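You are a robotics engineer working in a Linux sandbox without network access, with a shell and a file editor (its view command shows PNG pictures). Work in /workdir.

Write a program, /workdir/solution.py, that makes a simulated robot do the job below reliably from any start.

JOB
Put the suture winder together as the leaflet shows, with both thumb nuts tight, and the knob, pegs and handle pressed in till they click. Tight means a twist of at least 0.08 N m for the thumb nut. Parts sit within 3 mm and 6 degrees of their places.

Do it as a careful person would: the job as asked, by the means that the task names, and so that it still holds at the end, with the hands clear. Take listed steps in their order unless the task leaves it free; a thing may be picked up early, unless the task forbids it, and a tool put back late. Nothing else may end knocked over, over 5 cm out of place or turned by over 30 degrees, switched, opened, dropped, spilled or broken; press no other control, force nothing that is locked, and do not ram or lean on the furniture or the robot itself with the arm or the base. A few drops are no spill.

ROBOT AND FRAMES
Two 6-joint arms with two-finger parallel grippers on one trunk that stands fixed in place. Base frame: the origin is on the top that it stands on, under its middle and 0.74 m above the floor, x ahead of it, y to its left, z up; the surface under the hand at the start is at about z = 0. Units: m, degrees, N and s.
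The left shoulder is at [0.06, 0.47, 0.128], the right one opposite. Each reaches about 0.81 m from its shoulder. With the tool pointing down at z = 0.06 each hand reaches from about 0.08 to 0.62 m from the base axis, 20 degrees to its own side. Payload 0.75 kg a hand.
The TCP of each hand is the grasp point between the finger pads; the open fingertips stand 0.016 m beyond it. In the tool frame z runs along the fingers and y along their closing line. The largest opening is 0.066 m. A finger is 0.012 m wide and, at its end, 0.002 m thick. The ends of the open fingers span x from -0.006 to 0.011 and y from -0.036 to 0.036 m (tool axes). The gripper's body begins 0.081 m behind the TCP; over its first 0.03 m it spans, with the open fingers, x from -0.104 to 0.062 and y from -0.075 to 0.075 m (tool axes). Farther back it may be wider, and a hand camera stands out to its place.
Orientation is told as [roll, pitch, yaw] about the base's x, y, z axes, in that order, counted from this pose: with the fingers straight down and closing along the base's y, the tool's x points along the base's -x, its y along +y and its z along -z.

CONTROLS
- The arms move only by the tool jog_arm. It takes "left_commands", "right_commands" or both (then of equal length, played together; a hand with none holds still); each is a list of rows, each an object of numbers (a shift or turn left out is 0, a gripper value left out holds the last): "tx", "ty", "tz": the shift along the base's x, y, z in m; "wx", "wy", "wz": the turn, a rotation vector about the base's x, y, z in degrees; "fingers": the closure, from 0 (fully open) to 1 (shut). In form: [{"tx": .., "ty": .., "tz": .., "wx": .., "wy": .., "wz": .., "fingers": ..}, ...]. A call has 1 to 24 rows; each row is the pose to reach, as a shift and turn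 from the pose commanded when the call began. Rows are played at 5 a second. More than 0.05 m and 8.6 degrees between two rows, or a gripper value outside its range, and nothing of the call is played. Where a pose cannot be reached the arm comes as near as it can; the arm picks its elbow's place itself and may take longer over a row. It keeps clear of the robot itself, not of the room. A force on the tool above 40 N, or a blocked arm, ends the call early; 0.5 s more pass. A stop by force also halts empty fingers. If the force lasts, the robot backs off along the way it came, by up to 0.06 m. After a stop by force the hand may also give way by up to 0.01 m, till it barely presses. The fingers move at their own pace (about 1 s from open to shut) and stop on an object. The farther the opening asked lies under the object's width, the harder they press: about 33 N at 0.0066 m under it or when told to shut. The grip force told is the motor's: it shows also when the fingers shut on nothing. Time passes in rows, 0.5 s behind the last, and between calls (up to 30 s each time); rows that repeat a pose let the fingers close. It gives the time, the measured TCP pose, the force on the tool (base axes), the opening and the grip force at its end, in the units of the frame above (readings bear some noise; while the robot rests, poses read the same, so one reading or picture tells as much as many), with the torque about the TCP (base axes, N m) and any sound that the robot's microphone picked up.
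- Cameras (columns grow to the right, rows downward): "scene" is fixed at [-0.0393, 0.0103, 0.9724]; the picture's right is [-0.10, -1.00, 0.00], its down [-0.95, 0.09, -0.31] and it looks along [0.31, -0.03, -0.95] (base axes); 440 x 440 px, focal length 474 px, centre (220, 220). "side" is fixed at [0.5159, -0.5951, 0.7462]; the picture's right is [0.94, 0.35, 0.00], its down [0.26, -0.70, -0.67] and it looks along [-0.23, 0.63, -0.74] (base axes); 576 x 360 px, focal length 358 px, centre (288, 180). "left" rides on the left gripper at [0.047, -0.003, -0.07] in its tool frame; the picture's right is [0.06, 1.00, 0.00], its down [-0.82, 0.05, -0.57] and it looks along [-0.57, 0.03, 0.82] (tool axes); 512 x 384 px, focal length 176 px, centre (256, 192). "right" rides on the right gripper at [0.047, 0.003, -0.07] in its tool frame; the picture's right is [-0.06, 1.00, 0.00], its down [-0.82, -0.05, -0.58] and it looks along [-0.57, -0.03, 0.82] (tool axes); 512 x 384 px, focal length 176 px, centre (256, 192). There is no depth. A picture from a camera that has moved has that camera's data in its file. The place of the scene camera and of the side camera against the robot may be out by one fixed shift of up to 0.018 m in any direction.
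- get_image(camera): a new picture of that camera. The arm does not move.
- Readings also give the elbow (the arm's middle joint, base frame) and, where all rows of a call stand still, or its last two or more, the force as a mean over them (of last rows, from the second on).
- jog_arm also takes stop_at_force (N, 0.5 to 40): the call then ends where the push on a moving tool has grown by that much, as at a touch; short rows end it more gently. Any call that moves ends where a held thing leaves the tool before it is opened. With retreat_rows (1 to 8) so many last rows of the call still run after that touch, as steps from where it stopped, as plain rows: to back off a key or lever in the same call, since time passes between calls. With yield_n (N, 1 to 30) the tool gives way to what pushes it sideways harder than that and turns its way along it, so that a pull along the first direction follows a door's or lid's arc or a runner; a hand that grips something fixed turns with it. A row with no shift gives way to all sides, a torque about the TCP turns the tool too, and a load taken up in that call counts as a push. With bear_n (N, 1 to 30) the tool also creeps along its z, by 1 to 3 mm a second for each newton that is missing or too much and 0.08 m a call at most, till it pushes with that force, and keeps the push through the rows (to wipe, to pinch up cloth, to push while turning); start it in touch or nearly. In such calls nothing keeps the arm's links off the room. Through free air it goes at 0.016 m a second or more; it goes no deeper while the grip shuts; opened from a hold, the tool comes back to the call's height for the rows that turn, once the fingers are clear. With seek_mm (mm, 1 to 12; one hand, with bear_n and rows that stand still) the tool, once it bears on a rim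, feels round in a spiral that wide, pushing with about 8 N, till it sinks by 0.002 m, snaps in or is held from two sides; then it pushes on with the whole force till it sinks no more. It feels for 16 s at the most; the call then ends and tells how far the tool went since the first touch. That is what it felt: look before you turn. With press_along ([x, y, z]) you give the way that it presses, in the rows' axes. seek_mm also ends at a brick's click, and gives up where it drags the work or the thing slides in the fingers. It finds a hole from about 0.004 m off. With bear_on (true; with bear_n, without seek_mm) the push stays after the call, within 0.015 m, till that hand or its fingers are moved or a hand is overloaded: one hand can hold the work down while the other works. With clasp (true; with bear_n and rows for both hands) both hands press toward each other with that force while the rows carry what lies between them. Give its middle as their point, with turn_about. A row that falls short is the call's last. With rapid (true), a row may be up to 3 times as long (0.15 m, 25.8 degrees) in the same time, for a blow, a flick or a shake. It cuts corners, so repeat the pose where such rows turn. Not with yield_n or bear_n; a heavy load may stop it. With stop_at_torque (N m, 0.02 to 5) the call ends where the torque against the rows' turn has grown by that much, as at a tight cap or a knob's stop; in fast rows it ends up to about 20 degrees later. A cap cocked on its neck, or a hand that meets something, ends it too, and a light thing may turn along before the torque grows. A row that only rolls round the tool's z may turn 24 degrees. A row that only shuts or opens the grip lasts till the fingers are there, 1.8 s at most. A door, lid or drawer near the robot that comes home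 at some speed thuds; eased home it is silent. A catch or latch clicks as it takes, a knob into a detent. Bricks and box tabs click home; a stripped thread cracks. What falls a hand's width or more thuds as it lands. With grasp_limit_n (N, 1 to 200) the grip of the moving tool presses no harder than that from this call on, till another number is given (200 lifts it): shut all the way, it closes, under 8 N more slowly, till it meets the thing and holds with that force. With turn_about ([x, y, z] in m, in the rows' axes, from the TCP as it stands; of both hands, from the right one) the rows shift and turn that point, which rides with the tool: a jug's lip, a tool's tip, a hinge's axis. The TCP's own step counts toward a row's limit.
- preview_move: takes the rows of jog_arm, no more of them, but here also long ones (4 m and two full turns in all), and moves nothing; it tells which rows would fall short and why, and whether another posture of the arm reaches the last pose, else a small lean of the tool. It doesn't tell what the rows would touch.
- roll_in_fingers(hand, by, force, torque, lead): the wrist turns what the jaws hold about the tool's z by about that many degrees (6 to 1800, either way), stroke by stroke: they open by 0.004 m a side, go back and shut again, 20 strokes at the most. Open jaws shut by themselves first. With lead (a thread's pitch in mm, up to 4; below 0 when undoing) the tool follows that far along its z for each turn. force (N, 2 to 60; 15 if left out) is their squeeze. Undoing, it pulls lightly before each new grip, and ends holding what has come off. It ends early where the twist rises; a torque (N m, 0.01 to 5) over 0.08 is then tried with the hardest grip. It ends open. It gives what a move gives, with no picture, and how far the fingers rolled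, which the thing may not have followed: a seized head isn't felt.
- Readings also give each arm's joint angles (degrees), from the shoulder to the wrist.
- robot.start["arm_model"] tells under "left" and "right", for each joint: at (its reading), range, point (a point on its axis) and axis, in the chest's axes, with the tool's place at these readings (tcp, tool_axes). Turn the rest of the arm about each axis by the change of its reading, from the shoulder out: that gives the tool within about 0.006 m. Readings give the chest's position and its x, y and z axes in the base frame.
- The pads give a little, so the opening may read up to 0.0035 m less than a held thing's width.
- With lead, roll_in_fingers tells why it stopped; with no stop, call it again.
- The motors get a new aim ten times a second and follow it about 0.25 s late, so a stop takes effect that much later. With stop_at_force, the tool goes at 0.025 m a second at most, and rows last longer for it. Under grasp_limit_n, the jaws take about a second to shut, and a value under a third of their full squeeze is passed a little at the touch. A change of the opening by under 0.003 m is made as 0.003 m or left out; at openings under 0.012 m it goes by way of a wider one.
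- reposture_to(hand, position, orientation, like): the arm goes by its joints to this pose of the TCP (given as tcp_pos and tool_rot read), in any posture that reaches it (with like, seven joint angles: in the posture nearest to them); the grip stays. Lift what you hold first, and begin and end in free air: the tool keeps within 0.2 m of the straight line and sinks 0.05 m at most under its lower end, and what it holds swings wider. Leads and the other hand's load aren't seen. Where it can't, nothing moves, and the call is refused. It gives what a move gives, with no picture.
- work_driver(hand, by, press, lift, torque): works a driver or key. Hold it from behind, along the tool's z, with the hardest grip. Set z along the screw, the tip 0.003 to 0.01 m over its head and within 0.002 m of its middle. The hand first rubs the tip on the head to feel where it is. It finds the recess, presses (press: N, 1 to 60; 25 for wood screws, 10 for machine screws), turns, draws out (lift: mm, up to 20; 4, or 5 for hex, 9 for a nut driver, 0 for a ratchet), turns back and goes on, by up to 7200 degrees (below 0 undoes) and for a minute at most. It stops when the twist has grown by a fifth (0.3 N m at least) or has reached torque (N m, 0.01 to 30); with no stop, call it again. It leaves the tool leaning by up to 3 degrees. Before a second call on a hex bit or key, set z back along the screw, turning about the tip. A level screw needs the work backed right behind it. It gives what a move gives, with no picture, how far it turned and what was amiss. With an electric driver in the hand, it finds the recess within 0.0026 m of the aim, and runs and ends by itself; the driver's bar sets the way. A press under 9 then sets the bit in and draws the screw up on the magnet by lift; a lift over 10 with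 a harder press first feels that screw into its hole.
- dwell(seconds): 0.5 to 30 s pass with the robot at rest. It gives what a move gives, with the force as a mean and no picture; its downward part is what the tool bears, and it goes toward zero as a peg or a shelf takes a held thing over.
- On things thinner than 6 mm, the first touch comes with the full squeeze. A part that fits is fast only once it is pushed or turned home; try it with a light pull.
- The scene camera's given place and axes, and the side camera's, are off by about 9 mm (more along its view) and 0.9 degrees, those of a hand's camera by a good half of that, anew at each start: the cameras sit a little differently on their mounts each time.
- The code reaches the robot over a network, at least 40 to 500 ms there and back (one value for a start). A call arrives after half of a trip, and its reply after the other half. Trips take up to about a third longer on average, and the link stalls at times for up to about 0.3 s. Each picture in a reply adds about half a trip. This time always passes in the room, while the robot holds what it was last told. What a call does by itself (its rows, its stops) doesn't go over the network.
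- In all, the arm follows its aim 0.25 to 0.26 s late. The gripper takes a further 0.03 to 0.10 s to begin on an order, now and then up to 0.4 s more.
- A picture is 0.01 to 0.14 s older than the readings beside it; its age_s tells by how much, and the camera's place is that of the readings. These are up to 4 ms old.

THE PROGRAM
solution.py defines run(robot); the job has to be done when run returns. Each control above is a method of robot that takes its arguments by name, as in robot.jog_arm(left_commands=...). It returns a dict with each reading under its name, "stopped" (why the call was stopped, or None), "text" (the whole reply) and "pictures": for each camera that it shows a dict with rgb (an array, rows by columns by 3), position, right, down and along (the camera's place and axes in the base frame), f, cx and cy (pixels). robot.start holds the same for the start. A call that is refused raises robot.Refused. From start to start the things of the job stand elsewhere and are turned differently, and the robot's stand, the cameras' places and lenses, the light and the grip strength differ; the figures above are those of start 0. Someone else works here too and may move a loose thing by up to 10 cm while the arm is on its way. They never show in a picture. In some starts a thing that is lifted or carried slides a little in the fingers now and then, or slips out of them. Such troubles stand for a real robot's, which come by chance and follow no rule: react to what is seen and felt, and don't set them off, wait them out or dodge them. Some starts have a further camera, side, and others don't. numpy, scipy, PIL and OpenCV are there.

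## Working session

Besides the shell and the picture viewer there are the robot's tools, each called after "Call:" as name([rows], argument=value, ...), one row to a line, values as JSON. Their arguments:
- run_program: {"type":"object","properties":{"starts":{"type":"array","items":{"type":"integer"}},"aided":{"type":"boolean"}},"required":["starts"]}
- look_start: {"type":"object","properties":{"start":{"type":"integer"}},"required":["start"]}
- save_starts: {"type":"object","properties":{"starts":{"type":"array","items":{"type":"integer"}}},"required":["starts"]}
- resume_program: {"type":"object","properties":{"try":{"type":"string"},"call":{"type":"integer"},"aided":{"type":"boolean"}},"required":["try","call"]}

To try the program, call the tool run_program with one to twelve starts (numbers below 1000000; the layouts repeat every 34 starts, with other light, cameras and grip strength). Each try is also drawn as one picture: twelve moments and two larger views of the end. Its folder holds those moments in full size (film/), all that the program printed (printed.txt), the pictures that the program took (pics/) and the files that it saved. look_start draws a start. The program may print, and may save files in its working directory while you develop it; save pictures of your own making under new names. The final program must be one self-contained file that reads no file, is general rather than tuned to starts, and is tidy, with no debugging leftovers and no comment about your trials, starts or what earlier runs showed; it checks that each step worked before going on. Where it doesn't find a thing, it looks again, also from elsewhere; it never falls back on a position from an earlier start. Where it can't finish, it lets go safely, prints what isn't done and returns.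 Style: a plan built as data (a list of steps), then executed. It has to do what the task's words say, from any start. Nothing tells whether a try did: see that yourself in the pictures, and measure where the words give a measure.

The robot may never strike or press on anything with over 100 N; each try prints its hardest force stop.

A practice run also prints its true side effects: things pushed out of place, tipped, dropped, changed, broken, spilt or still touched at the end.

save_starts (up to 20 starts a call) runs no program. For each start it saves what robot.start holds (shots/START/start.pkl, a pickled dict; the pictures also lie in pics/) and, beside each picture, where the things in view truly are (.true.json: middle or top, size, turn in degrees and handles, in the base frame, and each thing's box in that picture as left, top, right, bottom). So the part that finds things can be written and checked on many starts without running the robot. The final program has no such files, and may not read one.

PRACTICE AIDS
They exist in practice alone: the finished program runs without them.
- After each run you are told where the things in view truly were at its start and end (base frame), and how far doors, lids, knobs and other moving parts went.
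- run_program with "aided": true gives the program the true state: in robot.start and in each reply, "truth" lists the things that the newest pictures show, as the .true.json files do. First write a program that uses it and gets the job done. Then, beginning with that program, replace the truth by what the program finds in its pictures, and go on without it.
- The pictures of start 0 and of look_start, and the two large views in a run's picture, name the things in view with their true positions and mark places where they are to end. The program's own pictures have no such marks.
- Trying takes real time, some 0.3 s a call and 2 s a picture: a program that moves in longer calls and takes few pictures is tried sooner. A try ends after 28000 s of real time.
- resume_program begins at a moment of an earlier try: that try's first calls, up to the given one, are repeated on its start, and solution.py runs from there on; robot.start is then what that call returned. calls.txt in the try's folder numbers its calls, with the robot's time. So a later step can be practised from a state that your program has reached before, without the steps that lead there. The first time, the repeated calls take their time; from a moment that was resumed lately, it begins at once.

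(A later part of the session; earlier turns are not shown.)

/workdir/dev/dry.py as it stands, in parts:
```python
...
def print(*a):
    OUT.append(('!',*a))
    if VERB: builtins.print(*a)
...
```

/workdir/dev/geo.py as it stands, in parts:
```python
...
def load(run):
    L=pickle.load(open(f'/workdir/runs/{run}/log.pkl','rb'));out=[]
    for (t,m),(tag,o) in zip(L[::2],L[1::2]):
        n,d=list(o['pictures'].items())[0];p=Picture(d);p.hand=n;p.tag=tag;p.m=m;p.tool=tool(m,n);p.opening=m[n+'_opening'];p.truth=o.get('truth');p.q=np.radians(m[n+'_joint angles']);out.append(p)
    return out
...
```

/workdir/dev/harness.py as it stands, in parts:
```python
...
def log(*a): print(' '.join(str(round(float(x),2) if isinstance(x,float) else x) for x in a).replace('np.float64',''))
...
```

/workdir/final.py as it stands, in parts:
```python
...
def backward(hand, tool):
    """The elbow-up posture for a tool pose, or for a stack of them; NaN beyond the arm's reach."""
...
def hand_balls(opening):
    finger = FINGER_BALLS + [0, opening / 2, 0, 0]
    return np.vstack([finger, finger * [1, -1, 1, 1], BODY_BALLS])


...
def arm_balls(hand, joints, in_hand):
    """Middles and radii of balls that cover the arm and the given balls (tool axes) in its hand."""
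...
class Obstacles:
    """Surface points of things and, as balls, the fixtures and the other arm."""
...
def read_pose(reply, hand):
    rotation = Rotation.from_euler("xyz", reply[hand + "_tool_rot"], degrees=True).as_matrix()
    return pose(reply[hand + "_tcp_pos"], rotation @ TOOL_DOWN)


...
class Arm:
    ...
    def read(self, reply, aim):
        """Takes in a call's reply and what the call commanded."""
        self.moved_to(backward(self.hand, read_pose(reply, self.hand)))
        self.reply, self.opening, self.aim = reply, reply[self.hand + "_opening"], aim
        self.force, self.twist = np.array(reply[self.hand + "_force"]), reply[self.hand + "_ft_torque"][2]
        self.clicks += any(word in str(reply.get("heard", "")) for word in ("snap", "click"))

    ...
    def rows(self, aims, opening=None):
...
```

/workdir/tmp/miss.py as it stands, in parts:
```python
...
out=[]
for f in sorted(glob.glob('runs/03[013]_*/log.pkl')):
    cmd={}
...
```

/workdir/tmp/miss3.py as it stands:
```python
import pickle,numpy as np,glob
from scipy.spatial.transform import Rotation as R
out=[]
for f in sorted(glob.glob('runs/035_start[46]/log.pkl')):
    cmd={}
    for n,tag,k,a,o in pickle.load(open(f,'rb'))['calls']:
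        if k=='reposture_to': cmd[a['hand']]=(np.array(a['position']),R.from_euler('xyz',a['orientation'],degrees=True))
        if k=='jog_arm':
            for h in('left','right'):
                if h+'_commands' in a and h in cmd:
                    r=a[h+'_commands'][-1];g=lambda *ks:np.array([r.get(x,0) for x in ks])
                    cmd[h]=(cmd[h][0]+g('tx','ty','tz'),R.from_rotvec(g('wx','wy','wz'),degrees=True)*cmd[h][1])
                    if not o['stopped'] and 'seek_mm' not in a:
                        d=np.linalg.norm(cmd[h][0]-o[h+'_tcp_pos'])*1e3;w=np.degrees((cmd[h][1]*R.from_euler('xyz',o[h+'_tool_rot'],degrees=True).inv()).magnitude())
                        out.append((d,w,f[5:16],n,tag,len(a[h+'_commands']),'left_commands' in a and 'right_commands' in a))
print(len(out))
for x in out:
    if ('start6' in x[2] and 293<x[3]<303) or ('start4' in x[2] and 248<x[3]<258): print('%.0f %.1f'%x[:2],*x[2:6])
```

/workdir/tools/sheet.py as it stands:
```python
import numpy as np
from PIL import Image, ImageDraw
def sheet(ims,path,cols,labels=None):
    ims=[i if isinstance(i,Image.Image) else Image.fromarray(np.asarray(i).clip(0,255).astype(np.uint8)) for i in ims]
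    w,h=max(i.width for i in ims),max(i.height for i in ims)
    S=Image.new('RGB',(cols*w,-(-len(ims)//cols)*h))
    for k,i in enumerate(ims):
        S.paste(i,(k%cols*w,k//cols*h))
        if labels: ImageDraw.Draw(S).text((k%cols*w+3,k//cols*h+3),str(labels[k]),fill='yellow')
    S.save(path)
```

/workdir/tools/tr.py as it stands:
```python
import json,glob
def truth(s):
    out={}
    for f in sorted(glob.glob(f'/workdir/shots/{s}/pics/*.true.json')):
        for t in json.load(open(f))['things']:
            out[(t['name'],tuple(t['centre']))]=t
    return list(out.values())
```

```bash
cd /workdir && awk '/^== mount first peg/{p=1} p' runs/036_start2/dev.txt | cut -c1-130 | head -64;echo; awk '/^== mount handle/{p=1} p' runs/036_start8/dev.txt | cut -c1-130 | head -48
```

```text
== mount first peg call 167 shot 48 t 346 real 259
   holes 0.0
find first peg 1 [(1.44,[409,-263,38]),(1.35,[409,-262,38]),(0.37,[412,-310,38])]
   plan 0.23 right 
   reach 0.81 ['base', 'rest', 'block']
   reach ((0.75), (0.78)) ['base', 'rest', 'block']
   closed 5.7 24.1
   in hand ((0.23), (0.25)) [-1.49  0.   -0.51  0.    0.    0.  ] ['base', 'block']
   in hand ((0.52), (0.49)) [-2.19  0.03 -0.57  0.02 -0.5   0.  ] ['base', 'rest']
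   in hand ((0.51), (0.54)) [-1.97  0.08 -0.46 -0.02 -0.27  0.  ] ['base', 'rest']
The fault: on the rim first peg
   press 4 1 short 6.5 off 1.5 F [ 1.  5. 13.] op 5.7 
   press 8 1 short 5.9 off 2.0 F [-2. -1. 11.] op 5.7 
   press 12 1 short 5.1 off 2.0 F [ 1.  5. 16.] op 5.7 
   press 16 1 short 4.9 off 1.9 F [-0.  1. 14.] op 5.7 
   press 20 1 short 4.1 off 1.8 F [ 3.  5. 16.] op 5.7 
   press 24 1 short 2.0 off 2.2 F [ 1.  1. 16.] op 5.7 
   seek 24  it sank and bears a 1 short -7.8 off 3.9 F [ 1.  2. -1.] op 5.7 
Mishap with the first peg: the first peg doesn't click.
   holes 3.0
   in hand ((0.15), (0.34)) [-5.71 -1.31 -1.1  -0.02 -0.27  0.  ] ['base', 'rest']
   in hand ((0.29), (0.28)) [-5.71 -1.31 -1.1  -0.02 -0.27  0.  ] ['base', 'rest']
   feed short 8.7 off 0.8 F [-0.  1.  4.] op 5.7 
   feed short 6.0 off 0.5 F [1. 2. 4.] op 5.7 
   feed short 2.5 off 0.6 F [0. 0. 5.] op 5.7 
   feed short 0.5 off 0.4 F [ 0. -0.  4.] op 5.7 
   press 4 1 short -1.8 off 0.6 F [0. 0. 4.] op 5.7 
   press 8 1 short -7.1 off 2.5 F [1. 2. 5.] op 5.7 
   seek 24  1 short -1.5 off 10.1 F [0. 2. 2.] op 5.7 
Mishap with the first peg: the first peg doesn't click.
   holes -3.0
   in hand ((0.12), (0.11)) [-5.6  -1.28 -7.71 -0.02 -0.27  0.  ] ['base', 'rest']
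   in hand ((0.14), (0.07)) [-5.6  -1.28 -7.71 -0.02 -0.27  0.  ] ['base', 'rest']
   feed short 7.6 off 1.0 F [1. 1. 5.] op 5.7 
   feed short 3.9 off 0.3 F [1. 1. 4.] op 5.7 
   feed short 1.5 off 0.3 F [1. 2. 4.] op 5.7 
   press 4 1 short -1.0 off 1.4 F [1. 2. 5.] op 5.7 
   press 8 1 short -1.2 off 1.4 F [-2. -4.  9.] op 5.7 
   press 12 1 short -1.3 off 1.2 F [ 0. -2. 14.] op 5.7 
   press 16 1 short -1.2 off 1.2 F [ 1. -1. 14.] op 5.7 
   press 20 1 short -1.4 off 1.2 F [ 0. -0. 17.] op 5.7 
   press 24 1 short -1.4 off 1.2 F [ 1.  1. 18.] op 5.7 
   seek 24  1 short -1.1 off 9.8 F [-1. -2.  0.] op 5.7 
Mishap with the first peg: the first peg doesn't click.
   holes 3.0
   in hand ((0.19), (0.28)) [-5.6  -1.28 -7.71 -0.02 -0.27  0.  ] ['base', 'rest']
   in hand ((0.15), (0.12)) [-5.6  -1.28 -7.71 -0.02 -0.27  0.  ] ['base', 'rest']
   feed short 7.7 off 0.8 F [-2. -2.  3.] op 5.7 
   feed short 3.7 off 1.4 F [2. 2. 4.] op 5.7 
   feed short 0.4 off 0.1 F [-0. -0.  3.] op 5.7 
   press 4 1 short -1.0 off 0.1 F [-1. -3.  3.] op 5.7 
   press 8 1 short -1.3 off 0.2 F [ 2.  3. 14.] op 5.7 
   press 12 1 short -1.3 off 0.3 F [ 3.  4. 15.] op 5.7 
   press 16 1 short -1.4 off 0.3 F [ 4.  7. 17.] op 5.7 
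   press 20 1 short -1.3 off 0.1 F [ 3.  4. 18.] op 5.7 
   press 24 1 short -1.4 off 0.2 F [ 1.  2. 19.] op 5.7 
   seek 24  1 short -0.9 off 11.8 F [-1. -2. -2.] op 5.7 
Mishap with the first peg: the first peg doesn't click.
   holes -9.0
   in hand ((0.12), (0.2)) [-5.6  -1.28 -7.71 -0.02 -0.27  0.  ] ['base', 'rest']
   in hand ((0.12), (0.12)) [-5.6  -1.28 -7.71 -0.02 -0.27  0.  ] ['base', 'rest']
   feed short 6.8 off 1.3 F [0. 1. 4.] op 5.7 
   feed short 2.2 off 1.1 F [2. 2. 4.] op 5.7 
   feed short -0.2 off 1.2 F [-1.  1.  3.] op 5.7 

== mount handle call 123 shot 40 t 230 real 183
   holes 0.0
find handle 1 [(1.83,[567,-409,8])]
  twins [1.56, 1.3]
   plan 6.08 right detour
   reach 0.97 []
   ends [0.97 0.82]
   reach 0.98 []
   ends [0.98 0.69]
   closed 14.4 32.8
   in hand 0.99 [ 0.6  -0.05 -0.13 -0.    1.47  0.03] []
   put down 2.55
   in hand 0.98 [ 0.66 -0.06  0.11  0.    2.22  0.06] ['base']
find handle 1 [(1.78,[190,36,8])]
  twins [1.48, 1.18]
   plan 2.23 right 
   reach 1.0 ['base', 'rest']
   ends [1.   0.93]
   reach 1.0 ['base']
   ends [1.   0.94]
   closed 14.4 33.1
   in hand 1.0 [-0.02 -0.03 -0.71  0.01  0.18  0.02] ['base']
   in hand 0.86 [ 0.22 -0.01 -0.63 -0.04  0.11 -0.09] ['base', 'block']
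   in hand 0.86 [ 0.05  0.07 -0.85 -0.1  -0.3  -0.27] ['base', 'block']
The fault: on the rim handle
   press 4 0 short 6.3 off 1.1 F [ 0. -2.  9.] op 14.4 
   press 8 0 short 6.2 off 1.5 F [-3. -1. 12.] op 14.4 
   press 12 0 short 6.2 off 1.4 F [ 3.  1. 15.] op 14.4 
   press 16 0 short 6.2 off 1.5 F [ 2.  2. 17.] op 14.4 
   press 20 0 short 6.3 off 1.5 F [ 0.  4. 20.] op 14.4 
   press 24 0 short 6.3 off 1.6 F [ 4.  5. 23.] op 14.4 
   seek 24  it sank and bears a 0 short -34.5 off 27.2 F [-1. -0. -0.] op 14.4 
Mishap with the handle: the handle doesn't click.
   holes -21.0
   in hand ((0.08), (0.14)) [-0.22  2.08  3.72 -0.1  -0.3  -0.27] ['base', 'block']
   in hand ((0.06), (0.1)) [-0.22  2.08  3.72 -0.1  -0.3  -0.27] ['base', 'block']
   feed short 7.0 off 0.1 F [3. 1. 4.] op 14.4 
   feed short 1.4 off 0.2 F [2. 0. 4.] op 14.4 
   feed short -2.0 off 0.4 F [ 0. -0.  4.] op 14.4 
   press 4 0 short -9.6 off 2.6 F [ 0. -0.  2.] op 14.4 
   seek 24  0 short -14.9 off 10.1 F [ 1. -0.  2.] op 14.4 
Mishap with the handle: the handle doesn't click.
   put down 0.62
   in hand ((0.25), (0.39)) [ 4.93  2.03 -0.37 -0.1  -0.3  -0.27] []
find base 1 [(1.95,[372,-27,40])]
  twins [1.65, 1.15]
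   holes -18.0
find handle 1 [(1.65,[107,-84,8]),(1.52,[92,-85,8]),(1.24,[96,-85,8])]
```

```bash
cd /workdir && awk '/^== mount handle/{p=1} p' runs/036_start8/dev.txt | cut -c1-110 | sed -n '49,100p'; echo ...; awk '/^== mount first peg/{p=1} p' runs/036_start8/dev.txt | cut -c1-110 | head -24
```

```text
  twins [1.62, 1.26]
   plan 2.26 right 
   reach 0.8 []
   ends [0.87 0.88]
   reach ((0.74), (0.73)) []
   ends [0.78 0.77]
   closed 14.6 32.6
   in hand ((0.75), (0.75)) [-0.83  0.15  1.16 -0.27  1.32 -0.37] []
   in hand ((0.68), (0.65)) [-0.74  0.13  1.26 -0.23  1.14 -0.3 ] ['base']
   in hand ((0.63), (0.63)) [-0.91  0.16  1.28 -0.25  0.95 -0.33] ['base']
   feed short 6.5 off 0.3 F [-2. -1.  2.] op 14.6 
   feed short -0.0 off 0.3 F [2. 1. 3.] op 14.6 
   press 4 0 short -4.0 off 1.3 F [ 2. -1.  7.] op 14.6 
   press 8 0 short -4.1 off 0.9 F [-1. -2. 14.] op 14.6 
   press 12 0 short -4.2 off 0.9 F [-2. -3. 17.] op 14.6 
   press 16 0 short -4.4 off 1.0 F [ 2. -2. 22.] op 14.6 
   press 20 0 short -5.4 off 1.6 F [ 2. -1. 22.] op 14.6 
   seek 24  0 short -1.5 off 7.7 F [ 1.  1. -0.] op 14.6 
Mishap with the handle: the handle doesn't click.
   holes -27.0
   in hand ((0.38), (0.52)) [ 2.46  0.16 -1.5  -0.25  0.95 -0.33] ['base']
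   in hand ((0.47), (0.57)) [ 2.46  0.16 -1.5  -0.25  0.95 -0.33] ['base']
   feed short 6.5 off 0.3 F [0. 2. 3.] op 14.6 
   feed short 1.6 off 0.4 F [-0.  3.  3.] op 14.6 
   feed short -1.4 off 1.4 F [0. 2. 5.] op 14.6 
   press 4 0 short -1.7 off 1.3 F [-0.  2.  8.] op 14.6 
   press 8 0 short -1.6 off 1.2 F [ 1.  1. 11.] op 14.6 
   press 12 0 short -1.6 off 1.3 F [ 2.  3. 14.] op 14.6 
   press 16 0 short -1.7 off 1.3 F [ 3.  5. 16.] op 14.6 
   press 20 0 short -1.9 off 1.3 F [-0.  4. 19.] op 14.6 
   press 24 0 short -2.0 off 1.5 F [ 1.  2. 22.] op 14.6 
   seek 24  0 short -3.8 off 10.7 F [0. 1. 0.] op 14.6 
Mishap with the handle: the handle doesn't click.
   put down 0.8
   in hand ((0.67), (0.71)) [ -6.14   0.02 -11.67  -0.01 -22.83  -0.46] []
find base 1 [(1.9,[373,-26,40])]
  twins [1.6, 1.15]
   holes 18.0
find handle 1 [(1.82,[131,-6,8]),(1.69,[122,0,8]),(1.41,[122,-1,8])]
  twins [1.81, 1.36]
   plan 2.25 right 
   reach 0.83 []
   ends [0.89 0.9 ]
   reach 0.84 []
   ends [0.85 0.81]
   closed 14.6 32.5
   in hand 0.83 [ 0.63  0.28  1.65 -0.21  1.7  -0.34] []
   in hand ((0.68), (0.65)) [ 0.79  0.27  1.82 -0.3   1.8  -0.52] ['base']
   in hand ((0.68), (0.67)) [ 0.81  0.37  1.45 -0.4   1.19 -0.77] ['base']
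   feed short 7.2 off 0.4 F [1. 2. 3.] op 14.6 
   feed short 1.7 off 0.1 F [1. 0. 3.] op 14.6 
   feed short -0.9 off 0.1 F [ 3. -0.  5.] op 14.6 
...
== mount first peg call 390 shot 96 t 848 real 623
   holes 0.0
find first peg 1 [(1.37,[234,-256,38]),(1.31,[234,-255,38]),(0.31,[226,-302,38])]
   plan 0.34 right 
   reach ((0.36), (0.44)) ['base', 'rest', 'block']
   reach ((0.53), (0.56)) ['base', 'rest', 'block']
   closed 5.6 33.7
   in hand ((0.39), (0.37)) [ 0.94  0.   -0.21  0.    0.    0.  ] ['base', 'rest', 'block']
   in hand ((0.29), (0.28)) [ 0.94  0.   -0.21  0.    0.    0.  ] ['base', 'block']
   in hand ((0.24), (0.24)) [ 0.94  0.   -0.21  0.    0.    0.  ] ['base', 'block']
The fault: on the rim first peg
   press 4 0 short 5.8 off 1.8 F [ 5.  6. 14.] op 5.6 
   press 8 0 short 5.5 off 2.1 F [ 4.  6. 18.] op 5.6 
   press 12 0 short 5.5 off 2.1 F [-2. -2. 12.] op 5.6 
   press 16 0 short 5.5 off 2.1 F [ 1.  1. 15.] op 5.6 
   press 20 0 short 5.1 off 2.2 F [ 2.  3. 17.] op 5.6 
   press 24 0 short 4.9 off 2.4 F [ 4.  6. 18.] op 5.6 
   seek 24  it sank and bears a 0 short -11.3 off 4.1 F [-4. -6. -3.] op 5.6 
Mishap with the first peg: the first peg doesn't click.
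   holes 3.0
   in hand ((0.12), (0.14)) [4.42 1.98 2.78 0.   0.   0.  ] ['base', 'block']
   in hand ((0.1), (0.06)) [4.42 1.98 2.78 0.   0.   0.  ] ['base', 'block']
   feed short 6.2 off 0.6 F [0. 0. 4.] op 5.6 
   feed short 1.4 off 0.6 F [2. 2. 4.] op 5.6 
```

```bash
cd /workdir && python3 - <<'E'
import pickle
S=pickle.load(open('runs/036_start8/log.pkl','rb'))['shots']
print([(i,s[0][:6],s[1][0],s[5]['n']) for i,s in enumerate(S) if 50<=i<=72])
E
sed -n 1,25p dev/show.py | cut -c1-200
```

```text
[(50, 'handle', 'r', 162), (51, 'handle', 'r', 165), (52, 'handle', 'r', 167), (53, 'handle', 'r', 184), (54, 'handle', 'r', 186), (55, 'handle', 'r', 188), (56, 'handle', 'r', 190), (57, 'handle', 'r', 202), (58, 'handle', 'r', 208), (59, 'handle', 'r', 210), (60, 'handle', 'r', 212), (61, 'handle', 'r', 215), (62, 'handle', 'r', 218), (63, 'handle', 'r', 220), (64, 'handle', 'r', 224), (65, 'handle', 'r', 228), (66, 'handle', 'r', 230), (67, 'handle', 'r', 245), (68, 'handle', 'r', 247), (69, 'handle', 'r', 250), (70, 'handle', 'r', 252), (71, 'handle', 'r', 270), (72, 'handle', 'r', 278)]
# usage: show.py run 'tag:thing:half:index,...' -> tmp/a.png
exec(open('/workdir/dev/lib.py').read());exec(open('/workdir/dev/harness.py').read())
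L=pickle.load(open(f'/workdir/runs/{sys.argv[1]}/log.pkl','rb'));ims=[];lab=[];S=L['shots']
if len(sys.argv)<3: print([(i,e[0],e[1][0]) for i,e in enumerate(S)]);sys.exit()
for spec in sys.argv[2].split(','):
    i,name,half,*raw=spec.split(':');half=int(half);w,sh=old_shot(S[int(i)]);t=w.things[name];r=w.outline_fit(sh,t)
    c=sh.picture.project(carry(inverse(sh.frame()),t.middle())).astype(int).clip(half,[512-half,384-half]) if half<192 else np.array([256,192]);z=int(np.ceil(180/half))
    B=w.bodies(sh);im=draw(sh.picture,B,z,(c[0]-half,c[1]-half,c[0]+half,c[1]+half),[(SHAPES['table'],None)] if raw==['r'] else B if raw==['a'] else [(t.shape,inverse(sh.frame())@t.frame())])
    ims.append(cv2.resize(im,(360,360),interpolation=cv2.INTER_AREA));lab.append(f'{i} {name} '+(f'{r.share:.2f} {r.points}' if r else 'none'))
sheet(ims,'/workdir/tmp/a.png',min(4,len(ims)),lab)
```

```bash
cd /workdir && python3 dev/show.py 036_start8 '51:handle:110,57:handle:110,59:crank wheel:90,61:handle:90,63:handle:90,64:handle:110,66:handle:110,70:handle:110' 2>&1 | tail -3 | cut -c1-200
```

```text
(no output)
```

View /workdir/tmp/a.png

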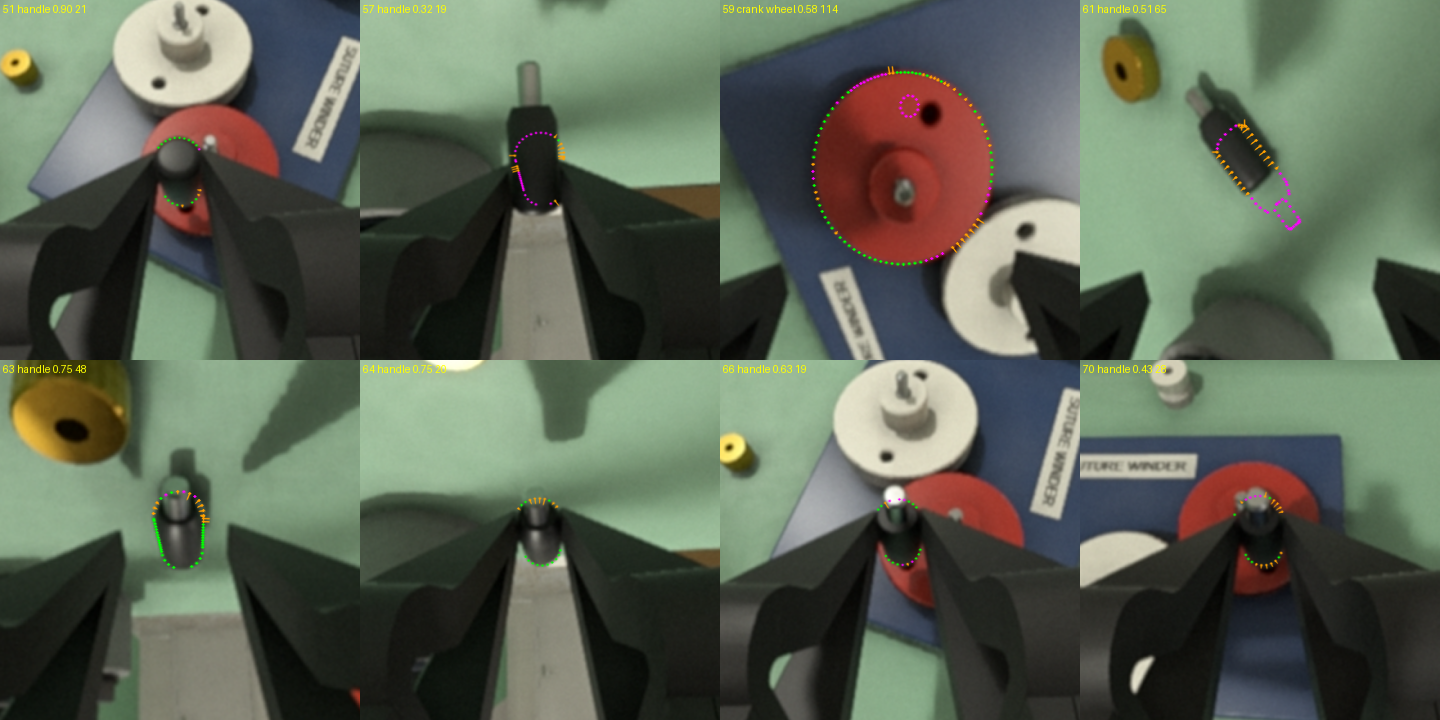

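```bash
cd /workdir && awk '/^== mount first peg/{p=1} p' runs/036_start1/dev.txt | cut -c1-130 | sed -n '8,60p'; sed -e "s/runs\/03\[013\]_\*/runs\/036_start1/" tmp/miss.py | sed -e '/^one=/,$d' > tmp/miss3.py; cat >> tmp/miss3.py <<'E'
L={c[0]:c for c in pickle.load(open('runs/036_start1/log.pkl','rb'))['calls']}
for x in out:
    if x[0]>45 or x[1]>6: print('%.0f %.1f'%x[:2],*x[3:6],L[x[3]][4]['right_tcp_pos'],L[x[3]][4]['right_joint angles'])
E
python3 tmp/miss3.py | head -14
```

```text
   in hand ((0.26), (0.35)) [-1.11  0.    1.17  0.    0.    0.  ] ['base', 'block']
   in hand ((0.32), (0.3)) [-1.11  0.    1.17  0.    0.    0.  ] ['base']
   in hand ((0.33), (0.29)) [-1.11  0.    1.17  0.    0.    0.  ] ['base']
The fault: on the rim first peg
   press 4 1 short 6.2 off 1.1 F [ 3.  5. 14.] op 5.6 
   press 8 1 short 6.1 off 1.1 F [-1. -2. 13.] op 5.6 
   press 12 1 short 6.1 off 1.2 F [-2. -4. 13.] op 5.6 
   press 16 1 short 6.0 off 1.2 F [-4. -9. 11.] op 5.6 
   press 20 1 short 5.7 off 1.1 F [ 6. 10. 21.] op 5.6 
   press 24 1 short 5.4 off 1.3 F [ 4.  6. 20.] op 5.6 
   seek 24  it sank and bears a 1 short -22.6 off 20.5 F [4. 8. 1.] op 5.6 
Mishap with the first peg: the first peg doesn't click.
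   holes -3.0
   in hand ((0.14), (0.14)) [-4.58 -2.02  4.15  0.   -0.    0.  ] ['base', 'rest']
   in hand ((0.11), (0.17)) [-4.58 -2.02  4.15  0.   -0.    0.  ] ['base', 'rest']
   feed short 7.6 off 0.5 F [ -7. -11.   4.] op 5.6 
Mishap with the first peg: the first peg slipped out of the right hand.
   holes 0.0
find first peg 1 [(0.85,[294,438,12]),(0.68,[313,36,17]),(0.48,[322,10,54])]
find first peg 1 [(0.85,[-119,-264,4]),(0.65,[288,407,12]),(0.65,[288,407,12])]
find first peg 1 [(0.71,[-109,-202,4]),(0.56,[-24,149,4]),(0.56,[-24,149,4])]
find first peg 1 [(0.77,[-111,-200,4])]
   plan 2.61 right 
   reach ((0.38), (0.41)) []
Mishap with the first peg: the first peg isn't where it was seen.
Skipping a view: the right arm fell short.
Skipping a view: the right arm fell short.
Skipping a view: the right arm fell short.
Skipping a view: the right arm fell short.
find first peg 1 [(0.72,[-105,-203,4]),(0.49,[-175,-64,4]),(0.39,[-107,-75,4])]
   plan 2.61 right 
   reach ((0.41), (0.39)) []
Mishap with the first peg: the first peg isn't where it was seen.
Skipping a view: the right arm fell short.
Skipping a view: the right arm fell short.
Skipping a view: the right arm fell short.
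Skipping a view: the robot refused reposture_to (it found no way there; nothing moved).
Skipping a view: the right arm fell short.
Skipping a view: the right arm fell short.
find block 2 [(1.69,[341,-247,9]),(1.38,[339,-247,9]),(0.93,[337,-273,9])]
find first peg 2 [(1.38,[342,-282,22]),(0.62,[356,-231,22]),(0.62,[356,-231,22])]
find first peg 1 [(1.29,[348,-285,22]),(0.39,[341,-242,38]),(0.36,[327,-290,38])]
   plan 2.23 right 
   reach ((0.41), (0.46)) ['base', 'block']
Mishap with the first peg: the first peg isn't where it was seen.
   holes 0.0
find first peg 1 [(0.75,[344,-567,4]),(0.67,[466,-565,4]),(0.67,[466,-565,4])]
find first peg 1 [(0.79,[342,-566,4])]
   plan inf None 
Mishap with the first peg: no hand can take the first peg from where it lies to its place.
   holes 0.0
find first peg 1 [(0.85,[341,-564,4])]
   plan inf None 
270
298 39.3 264 first peg 13 [-0.1146, -0.1432, 0.2112] [112.1, 16.0, 0.0, 75.2, 12.0, 109.7, 19.1]
275 38.4 267 first peg 14 [-0.114, -0.1421, 0.2131] [112.0, 15.9, 0.0, 74.9, 11.7, 109.9, 18.6]
224 34.4 270 first peg 15 [-0.1132, -0.1413, 0.2158] [112.0, 15.9, 0.0, 74.3, 11.5, 110.3, 18.3]
318 45.0 273 first peg 13 [-0.1122, -0.141, 0.2164] [112.0, 15.8, 0.0, 74.2, 11.2, 110.3, 17.9]
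249 37.4 276 first peg 13 [-0.1119, -0.1408, 0.218] [112.1, 15.8, 0.0, 73.9, 11.0, 110.6, 17.9]
214 32.8 279 first peg 14 [-0.112, -0.1408, 0.2188] [112.1, 15.8, 0.0, 73.8, 11.0, 110.8, 17.9]
290 51.0 282 first peg 14 [-0.1118, -0.1403, 0.2192] [112.0, 15.7, 0.0, 73.7, 11.0, 110.6, 17.9]
266 37.5 285 first peg 13 [-0.1115, -0.1401, 0.2193] [112.0, 15.7, 0.0, 73.7, 10.8, 110.6, 17.9]
228 34.5 288 first peg 15 [-0.1117, -0.1396, 0.2191] [112.0, 15.7, 0.0, 73.7, 10.8, 110.4, 17.8]
317 44.6 291 first peg 13 [-0.1118, -0.1393, 0.2197] [112.0, 15.6, 0.0, 73.7, 10.8, 110.4, 17.8]
248 36.5 294 first peg 13 [-0.1115, -0.1393, 0.2201] [112.1, 15.6, 0.0, 73.6, 10.7, 110.4, 17.8]
214 32.3 297 first peg 14 [-0.1115, -0.1394, 0.2203] [112.1, 15.6, 0.0, 73.5, 10.6, 110.5, 17.8]
308 39.0 306 first peg 13 [-0.1185, -0.1339, 0.2065] [112.1, 17.7, 0.0, 73.5, 12.0, 109.1, 19.0]
```

```bash
cd /workdir && cat > tmp/mast.py <<'E'
exec(open('/workdir/dev/lib.py').read())
import glob
np.set_printoptions(suppress=True,precision=1,linewidth=200)
out=[]
for f in sorted(glob.glob('runs/03[01356]_*/log.pkl')):
    for n,tag,k,a,o in pickle.load(open(f,'rb'))['calls']:
        if k!='jog_arm': continue
        for h in SIDES:
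            if h+'_commands' in a:
                q=backward(h,read_pose(o,h));m,r=arm_balls(h,q,hand_balls(o[h+'_opening']))
                g=np.hypot(m[:,0],m[:,1])-r;i=g.argmin()
                own=r<.035;gf=cdist(m[own],Obstacles.FEET[:,:3])-Obstacles.FEET[:,3]-r[own,None]
                out.append((g[i]/MM,gf.min()/MM,f[5:16],n,h,i-len(r),m[i]/MM,gf.min(0).argmin()))
last=None
for key in (0,1):
    seen=set()
    for x in sorted(out,key=lambda x:x[key]):
        if x[2] not in seen and len(seen)<9: seen.add(x[2]);print('%.0f %.0f'%x[:2],*x[2:])
    print()
for x in out:
    if x[2]=='036_start1/' and x[3] in(262,264,267,270,291,306): print('%.0f %.0f'%x[:2],*x[2:])
    if x[2]=='031_start18' and 576<x[3]<584: print('%.0f %.0f'%x[:2],*x[2:])
E
python3 tmp/mast.py | cut -c1-150
```

```text
29 202 035_start2/ 510 right -1 [ 62.9 -38.2 199.4] 6
41 202 036_start8/ 273 right -66 [ 61.    7.2 130.8] 6
43 201 031_start10 108 right -3 [ 87.8  -4.2 284.9] 6
43 203 030_start11 100 left -89 [ 53.1  34.6 185.7] 2
49 203 030_start17 203 right -76 [ 50.8 -47.  216.7] 6
50 203 035_start6/ 456 left -1 [ 89.9  29.3 239.3] 2
52 203 030_start0/ 415 right -74 [ 68.2 -22.2 204.5] 6
54 202 036_start1/ 305 right -30 [-84.4 -14.4 227.1] 6
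55 203 031_start20 415 right -66 [ 74.2  -7.  164.9] 6

417 18 030_start0/ 542 right -9 [ -22.6 -474.2  422.8] 6
349 21 030_start14 478 right -75 [ 189.4 -317.2  116.9] 4
324 21 030_start7/ 100 left -75 [162.  303.4 144. ] 2
409 21 035_start4/ 273 left -12 [  5.6 430.9 414.7] 0
209 28 031_start16 259 right -108 [  53.2 -222.7  122. ] 4
207 33 031_start10 274 left -68 [ 16.2 226.   88.7] 2
270 36 031_start19 364 right -108 [ 138.2 -254.8  113.6] 4
212 37 033_start29 510 right -74 [  76.7 -219.4   54.8] 4
240 38 031_start25 496 right -122 [ 134.1 -222.9  128.8] 6

418 203 031_start18 577 right -9 [  20.1 -475.5  431.5] 6
72 203 031_start18 578 left -66 [  7.   91.4 527.7] 2
92 203 031_start18 579 left -66 [-105.3   37.6  435.2] 2
92 203 031_start18 581 left -66 [-97.7  54.3 541.5] 2
271 202 031_start18 582 left -89 [166.  238.5 419.7] 2
64 193 036_start1/ 262 right -30 [-91.6 -29.2 200.1] 4
74 203 036_start1/ 264 right -30 [-93.7 -48.6 379.2] 6
73 203 036_start1/ 267 right -30 [-93.7 -48.3 381.5] 6
73 203 036_start1/ 270 right -30 [-93.6 -48.3 384.8] 6
73 203 036_start1/ 291 right -30 [-93.5 -48.8 390.2] 6
73 203 036_start1/ 306 right -122 [-50.7 -77.6 291.9] 6
```

```bash
cd /workdir && ls runs/036_start1/film | head -20; python3 - <<'E' | cut -c1-220
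import pickle,numpy as np
D=pickle.load(open('runs/036_start1/log.pkl','rb'))
for n,tag,k,a,o in D['calls']:
    if n in(262,264,267) or 300<n<312:
        h='right';rows=a.get(h+'_commands')
        print(n,k,o.get(h+'_tcp_pos'),o.get(h+'_tool_rot'),o.get(h+'_joint angles'),o.get('time'))
        if rows and n in (264,267):
            for r in rows[:8]: print('     ',[round(y,3) for x,y in r.items()])
E
```

```text
00_0s.png
01_24s.png
02_57s.png
03_96s.png
04_139s.png
05_178s.png
06_224s.png
07_314s.png
08_388s.png
09_543s.png
10_672s.png
11_819s.png
262 jog_arm [-0.1122, -0.1595, 0.058] [0.1, 37.5, 87.1] [111.0, 29.4, 0.0, 89.2, 14.5, 96.2, 20.9] 493.7
264 jog_arm [-0.1146, -0.1432, 0.2112] [5.1, 23.4, 96.0] [112.1, 16.0, 0.0, 75.2, 12.0, 109.7, 19.1] 498.4
      [-0.012, -0.02, 0.031, 1.459, 0.774, 0.211, 0.0]
      [-0.013, -0.021, 0.064, 5.369, 2.261, 1.762, 0.0]
      [-0.007, -0.014, 0.103, 11.287, 4.329, 4.277, 0.0]
      [0.0, -0.011, 0.143, 17.3, 6.089, 6.805, 0.0]
      [0.009, -0.013, 0.184, 23.425, 7.516, 9.272, 0.0]
      [0.02, -0.02, 0.225, 29.627, 8.603, 11.647, 0.0]
      [0.033, -0.032, 0.265, 35.757, 9.338, 13.862, 0.0]
      [0.046, -0.048, 0.303, 41.79, 9.749, 15.903, 0.0]
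267 jog_arm [-0.114, -0.1421, 0.2131] [5.1, 23.1, 96.4] [112.0, 15.9, 0.0, 74.9, 11.7, 109.9, 18.6] 502.1
      [0.004, 0.0, 0.022, 3.247, 0.903, 0.928, 0.0]
      [0.009, -0.001, 0.043, 6.465, 1.719, 1.956, 0.0]
      [0.014, -0.003, 0.064, 9.639, 2.444, 3.171, 0.0]
      [0.02, -0.006, 0.085, 12.795, 3.078, 4.337, 0.0]
      [0.025, -0.011, 0.106, 15.932, 3.624, 5.454, 0.0]
      [0.032, -0.017, 0.126, 19.049, 4.087, 6.521, 0.0]
      [0.038, -0.024, 0.146, 22.145, 4.471, 7.539, 0.0]
      [0.045, -0.032, 0.165, 25.218, 4.78, 8.507, 0.0]
301 get_image None None None None
302 jog_arm [-0.1056, -0.1643, 0.0587] [0.5, 37.1, 87.3] [110.4, 28.0, 0.0, 91.4, 14.2, 95.2, 20.0] 553.7
303 get_image None None None None
304 jog_arm [-0.1059, -0.1635, 0.0578] [0.3, 37.2, 87.1] [110.4, 28.2, 0.0, 91.2, 14.2, 95.3, 20.2] 554.9
305 jog_arm [-0.1052, -0.1435, 0.084] [0.4, 37.0, 87.4] [109.5, 29.0, 0.0, 84.1, 13.8, 101.4, 20.8] 556.2
306 jog_arm [-0.1185, -0.1339, 0.2065] [5.3, 22.8, 96.0] [112.1, 17.7, 0.0, 73.5, 12.0, 109.1, 19.0] 559.8
307 reposture_to [-0.1185, -0.1334, 0.2068] [5.3, 22.7, 96.0] [112.1, 17.6, 0.0, 73.4, 11.9, 109.1, 19.0] 560.5
308 reposture_to [-0.1185, -0.1334, 0.2068] [5.3, 22.6, 96.0] [112.1, 17.6, 0.0, 73.4, 11.9, 109.0, 19.0] 561.3
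309 jog_arm [-0.1177, -0.1329, 0.2106] [5.2, 22.5, 96.4] [112.0, 17.6, 0.0, 72.7, 11.7, 109.8, 18.7] 563.7
310 reposture_to [-0.1171, -0.1326, 0.2108] [5.1, 22.3, 96.3] [112.0, 17.5, 0.0, 72.7, 11.5, 109.7, 18.7] 564.5
311 reposture_to [-0.1171, -0.1325, 0.2109] [5.0, 22.3, 96.3] [112.0, 17.5, 0.0, 72.7, 11.5, 109.7, 18.7] 565.2
```

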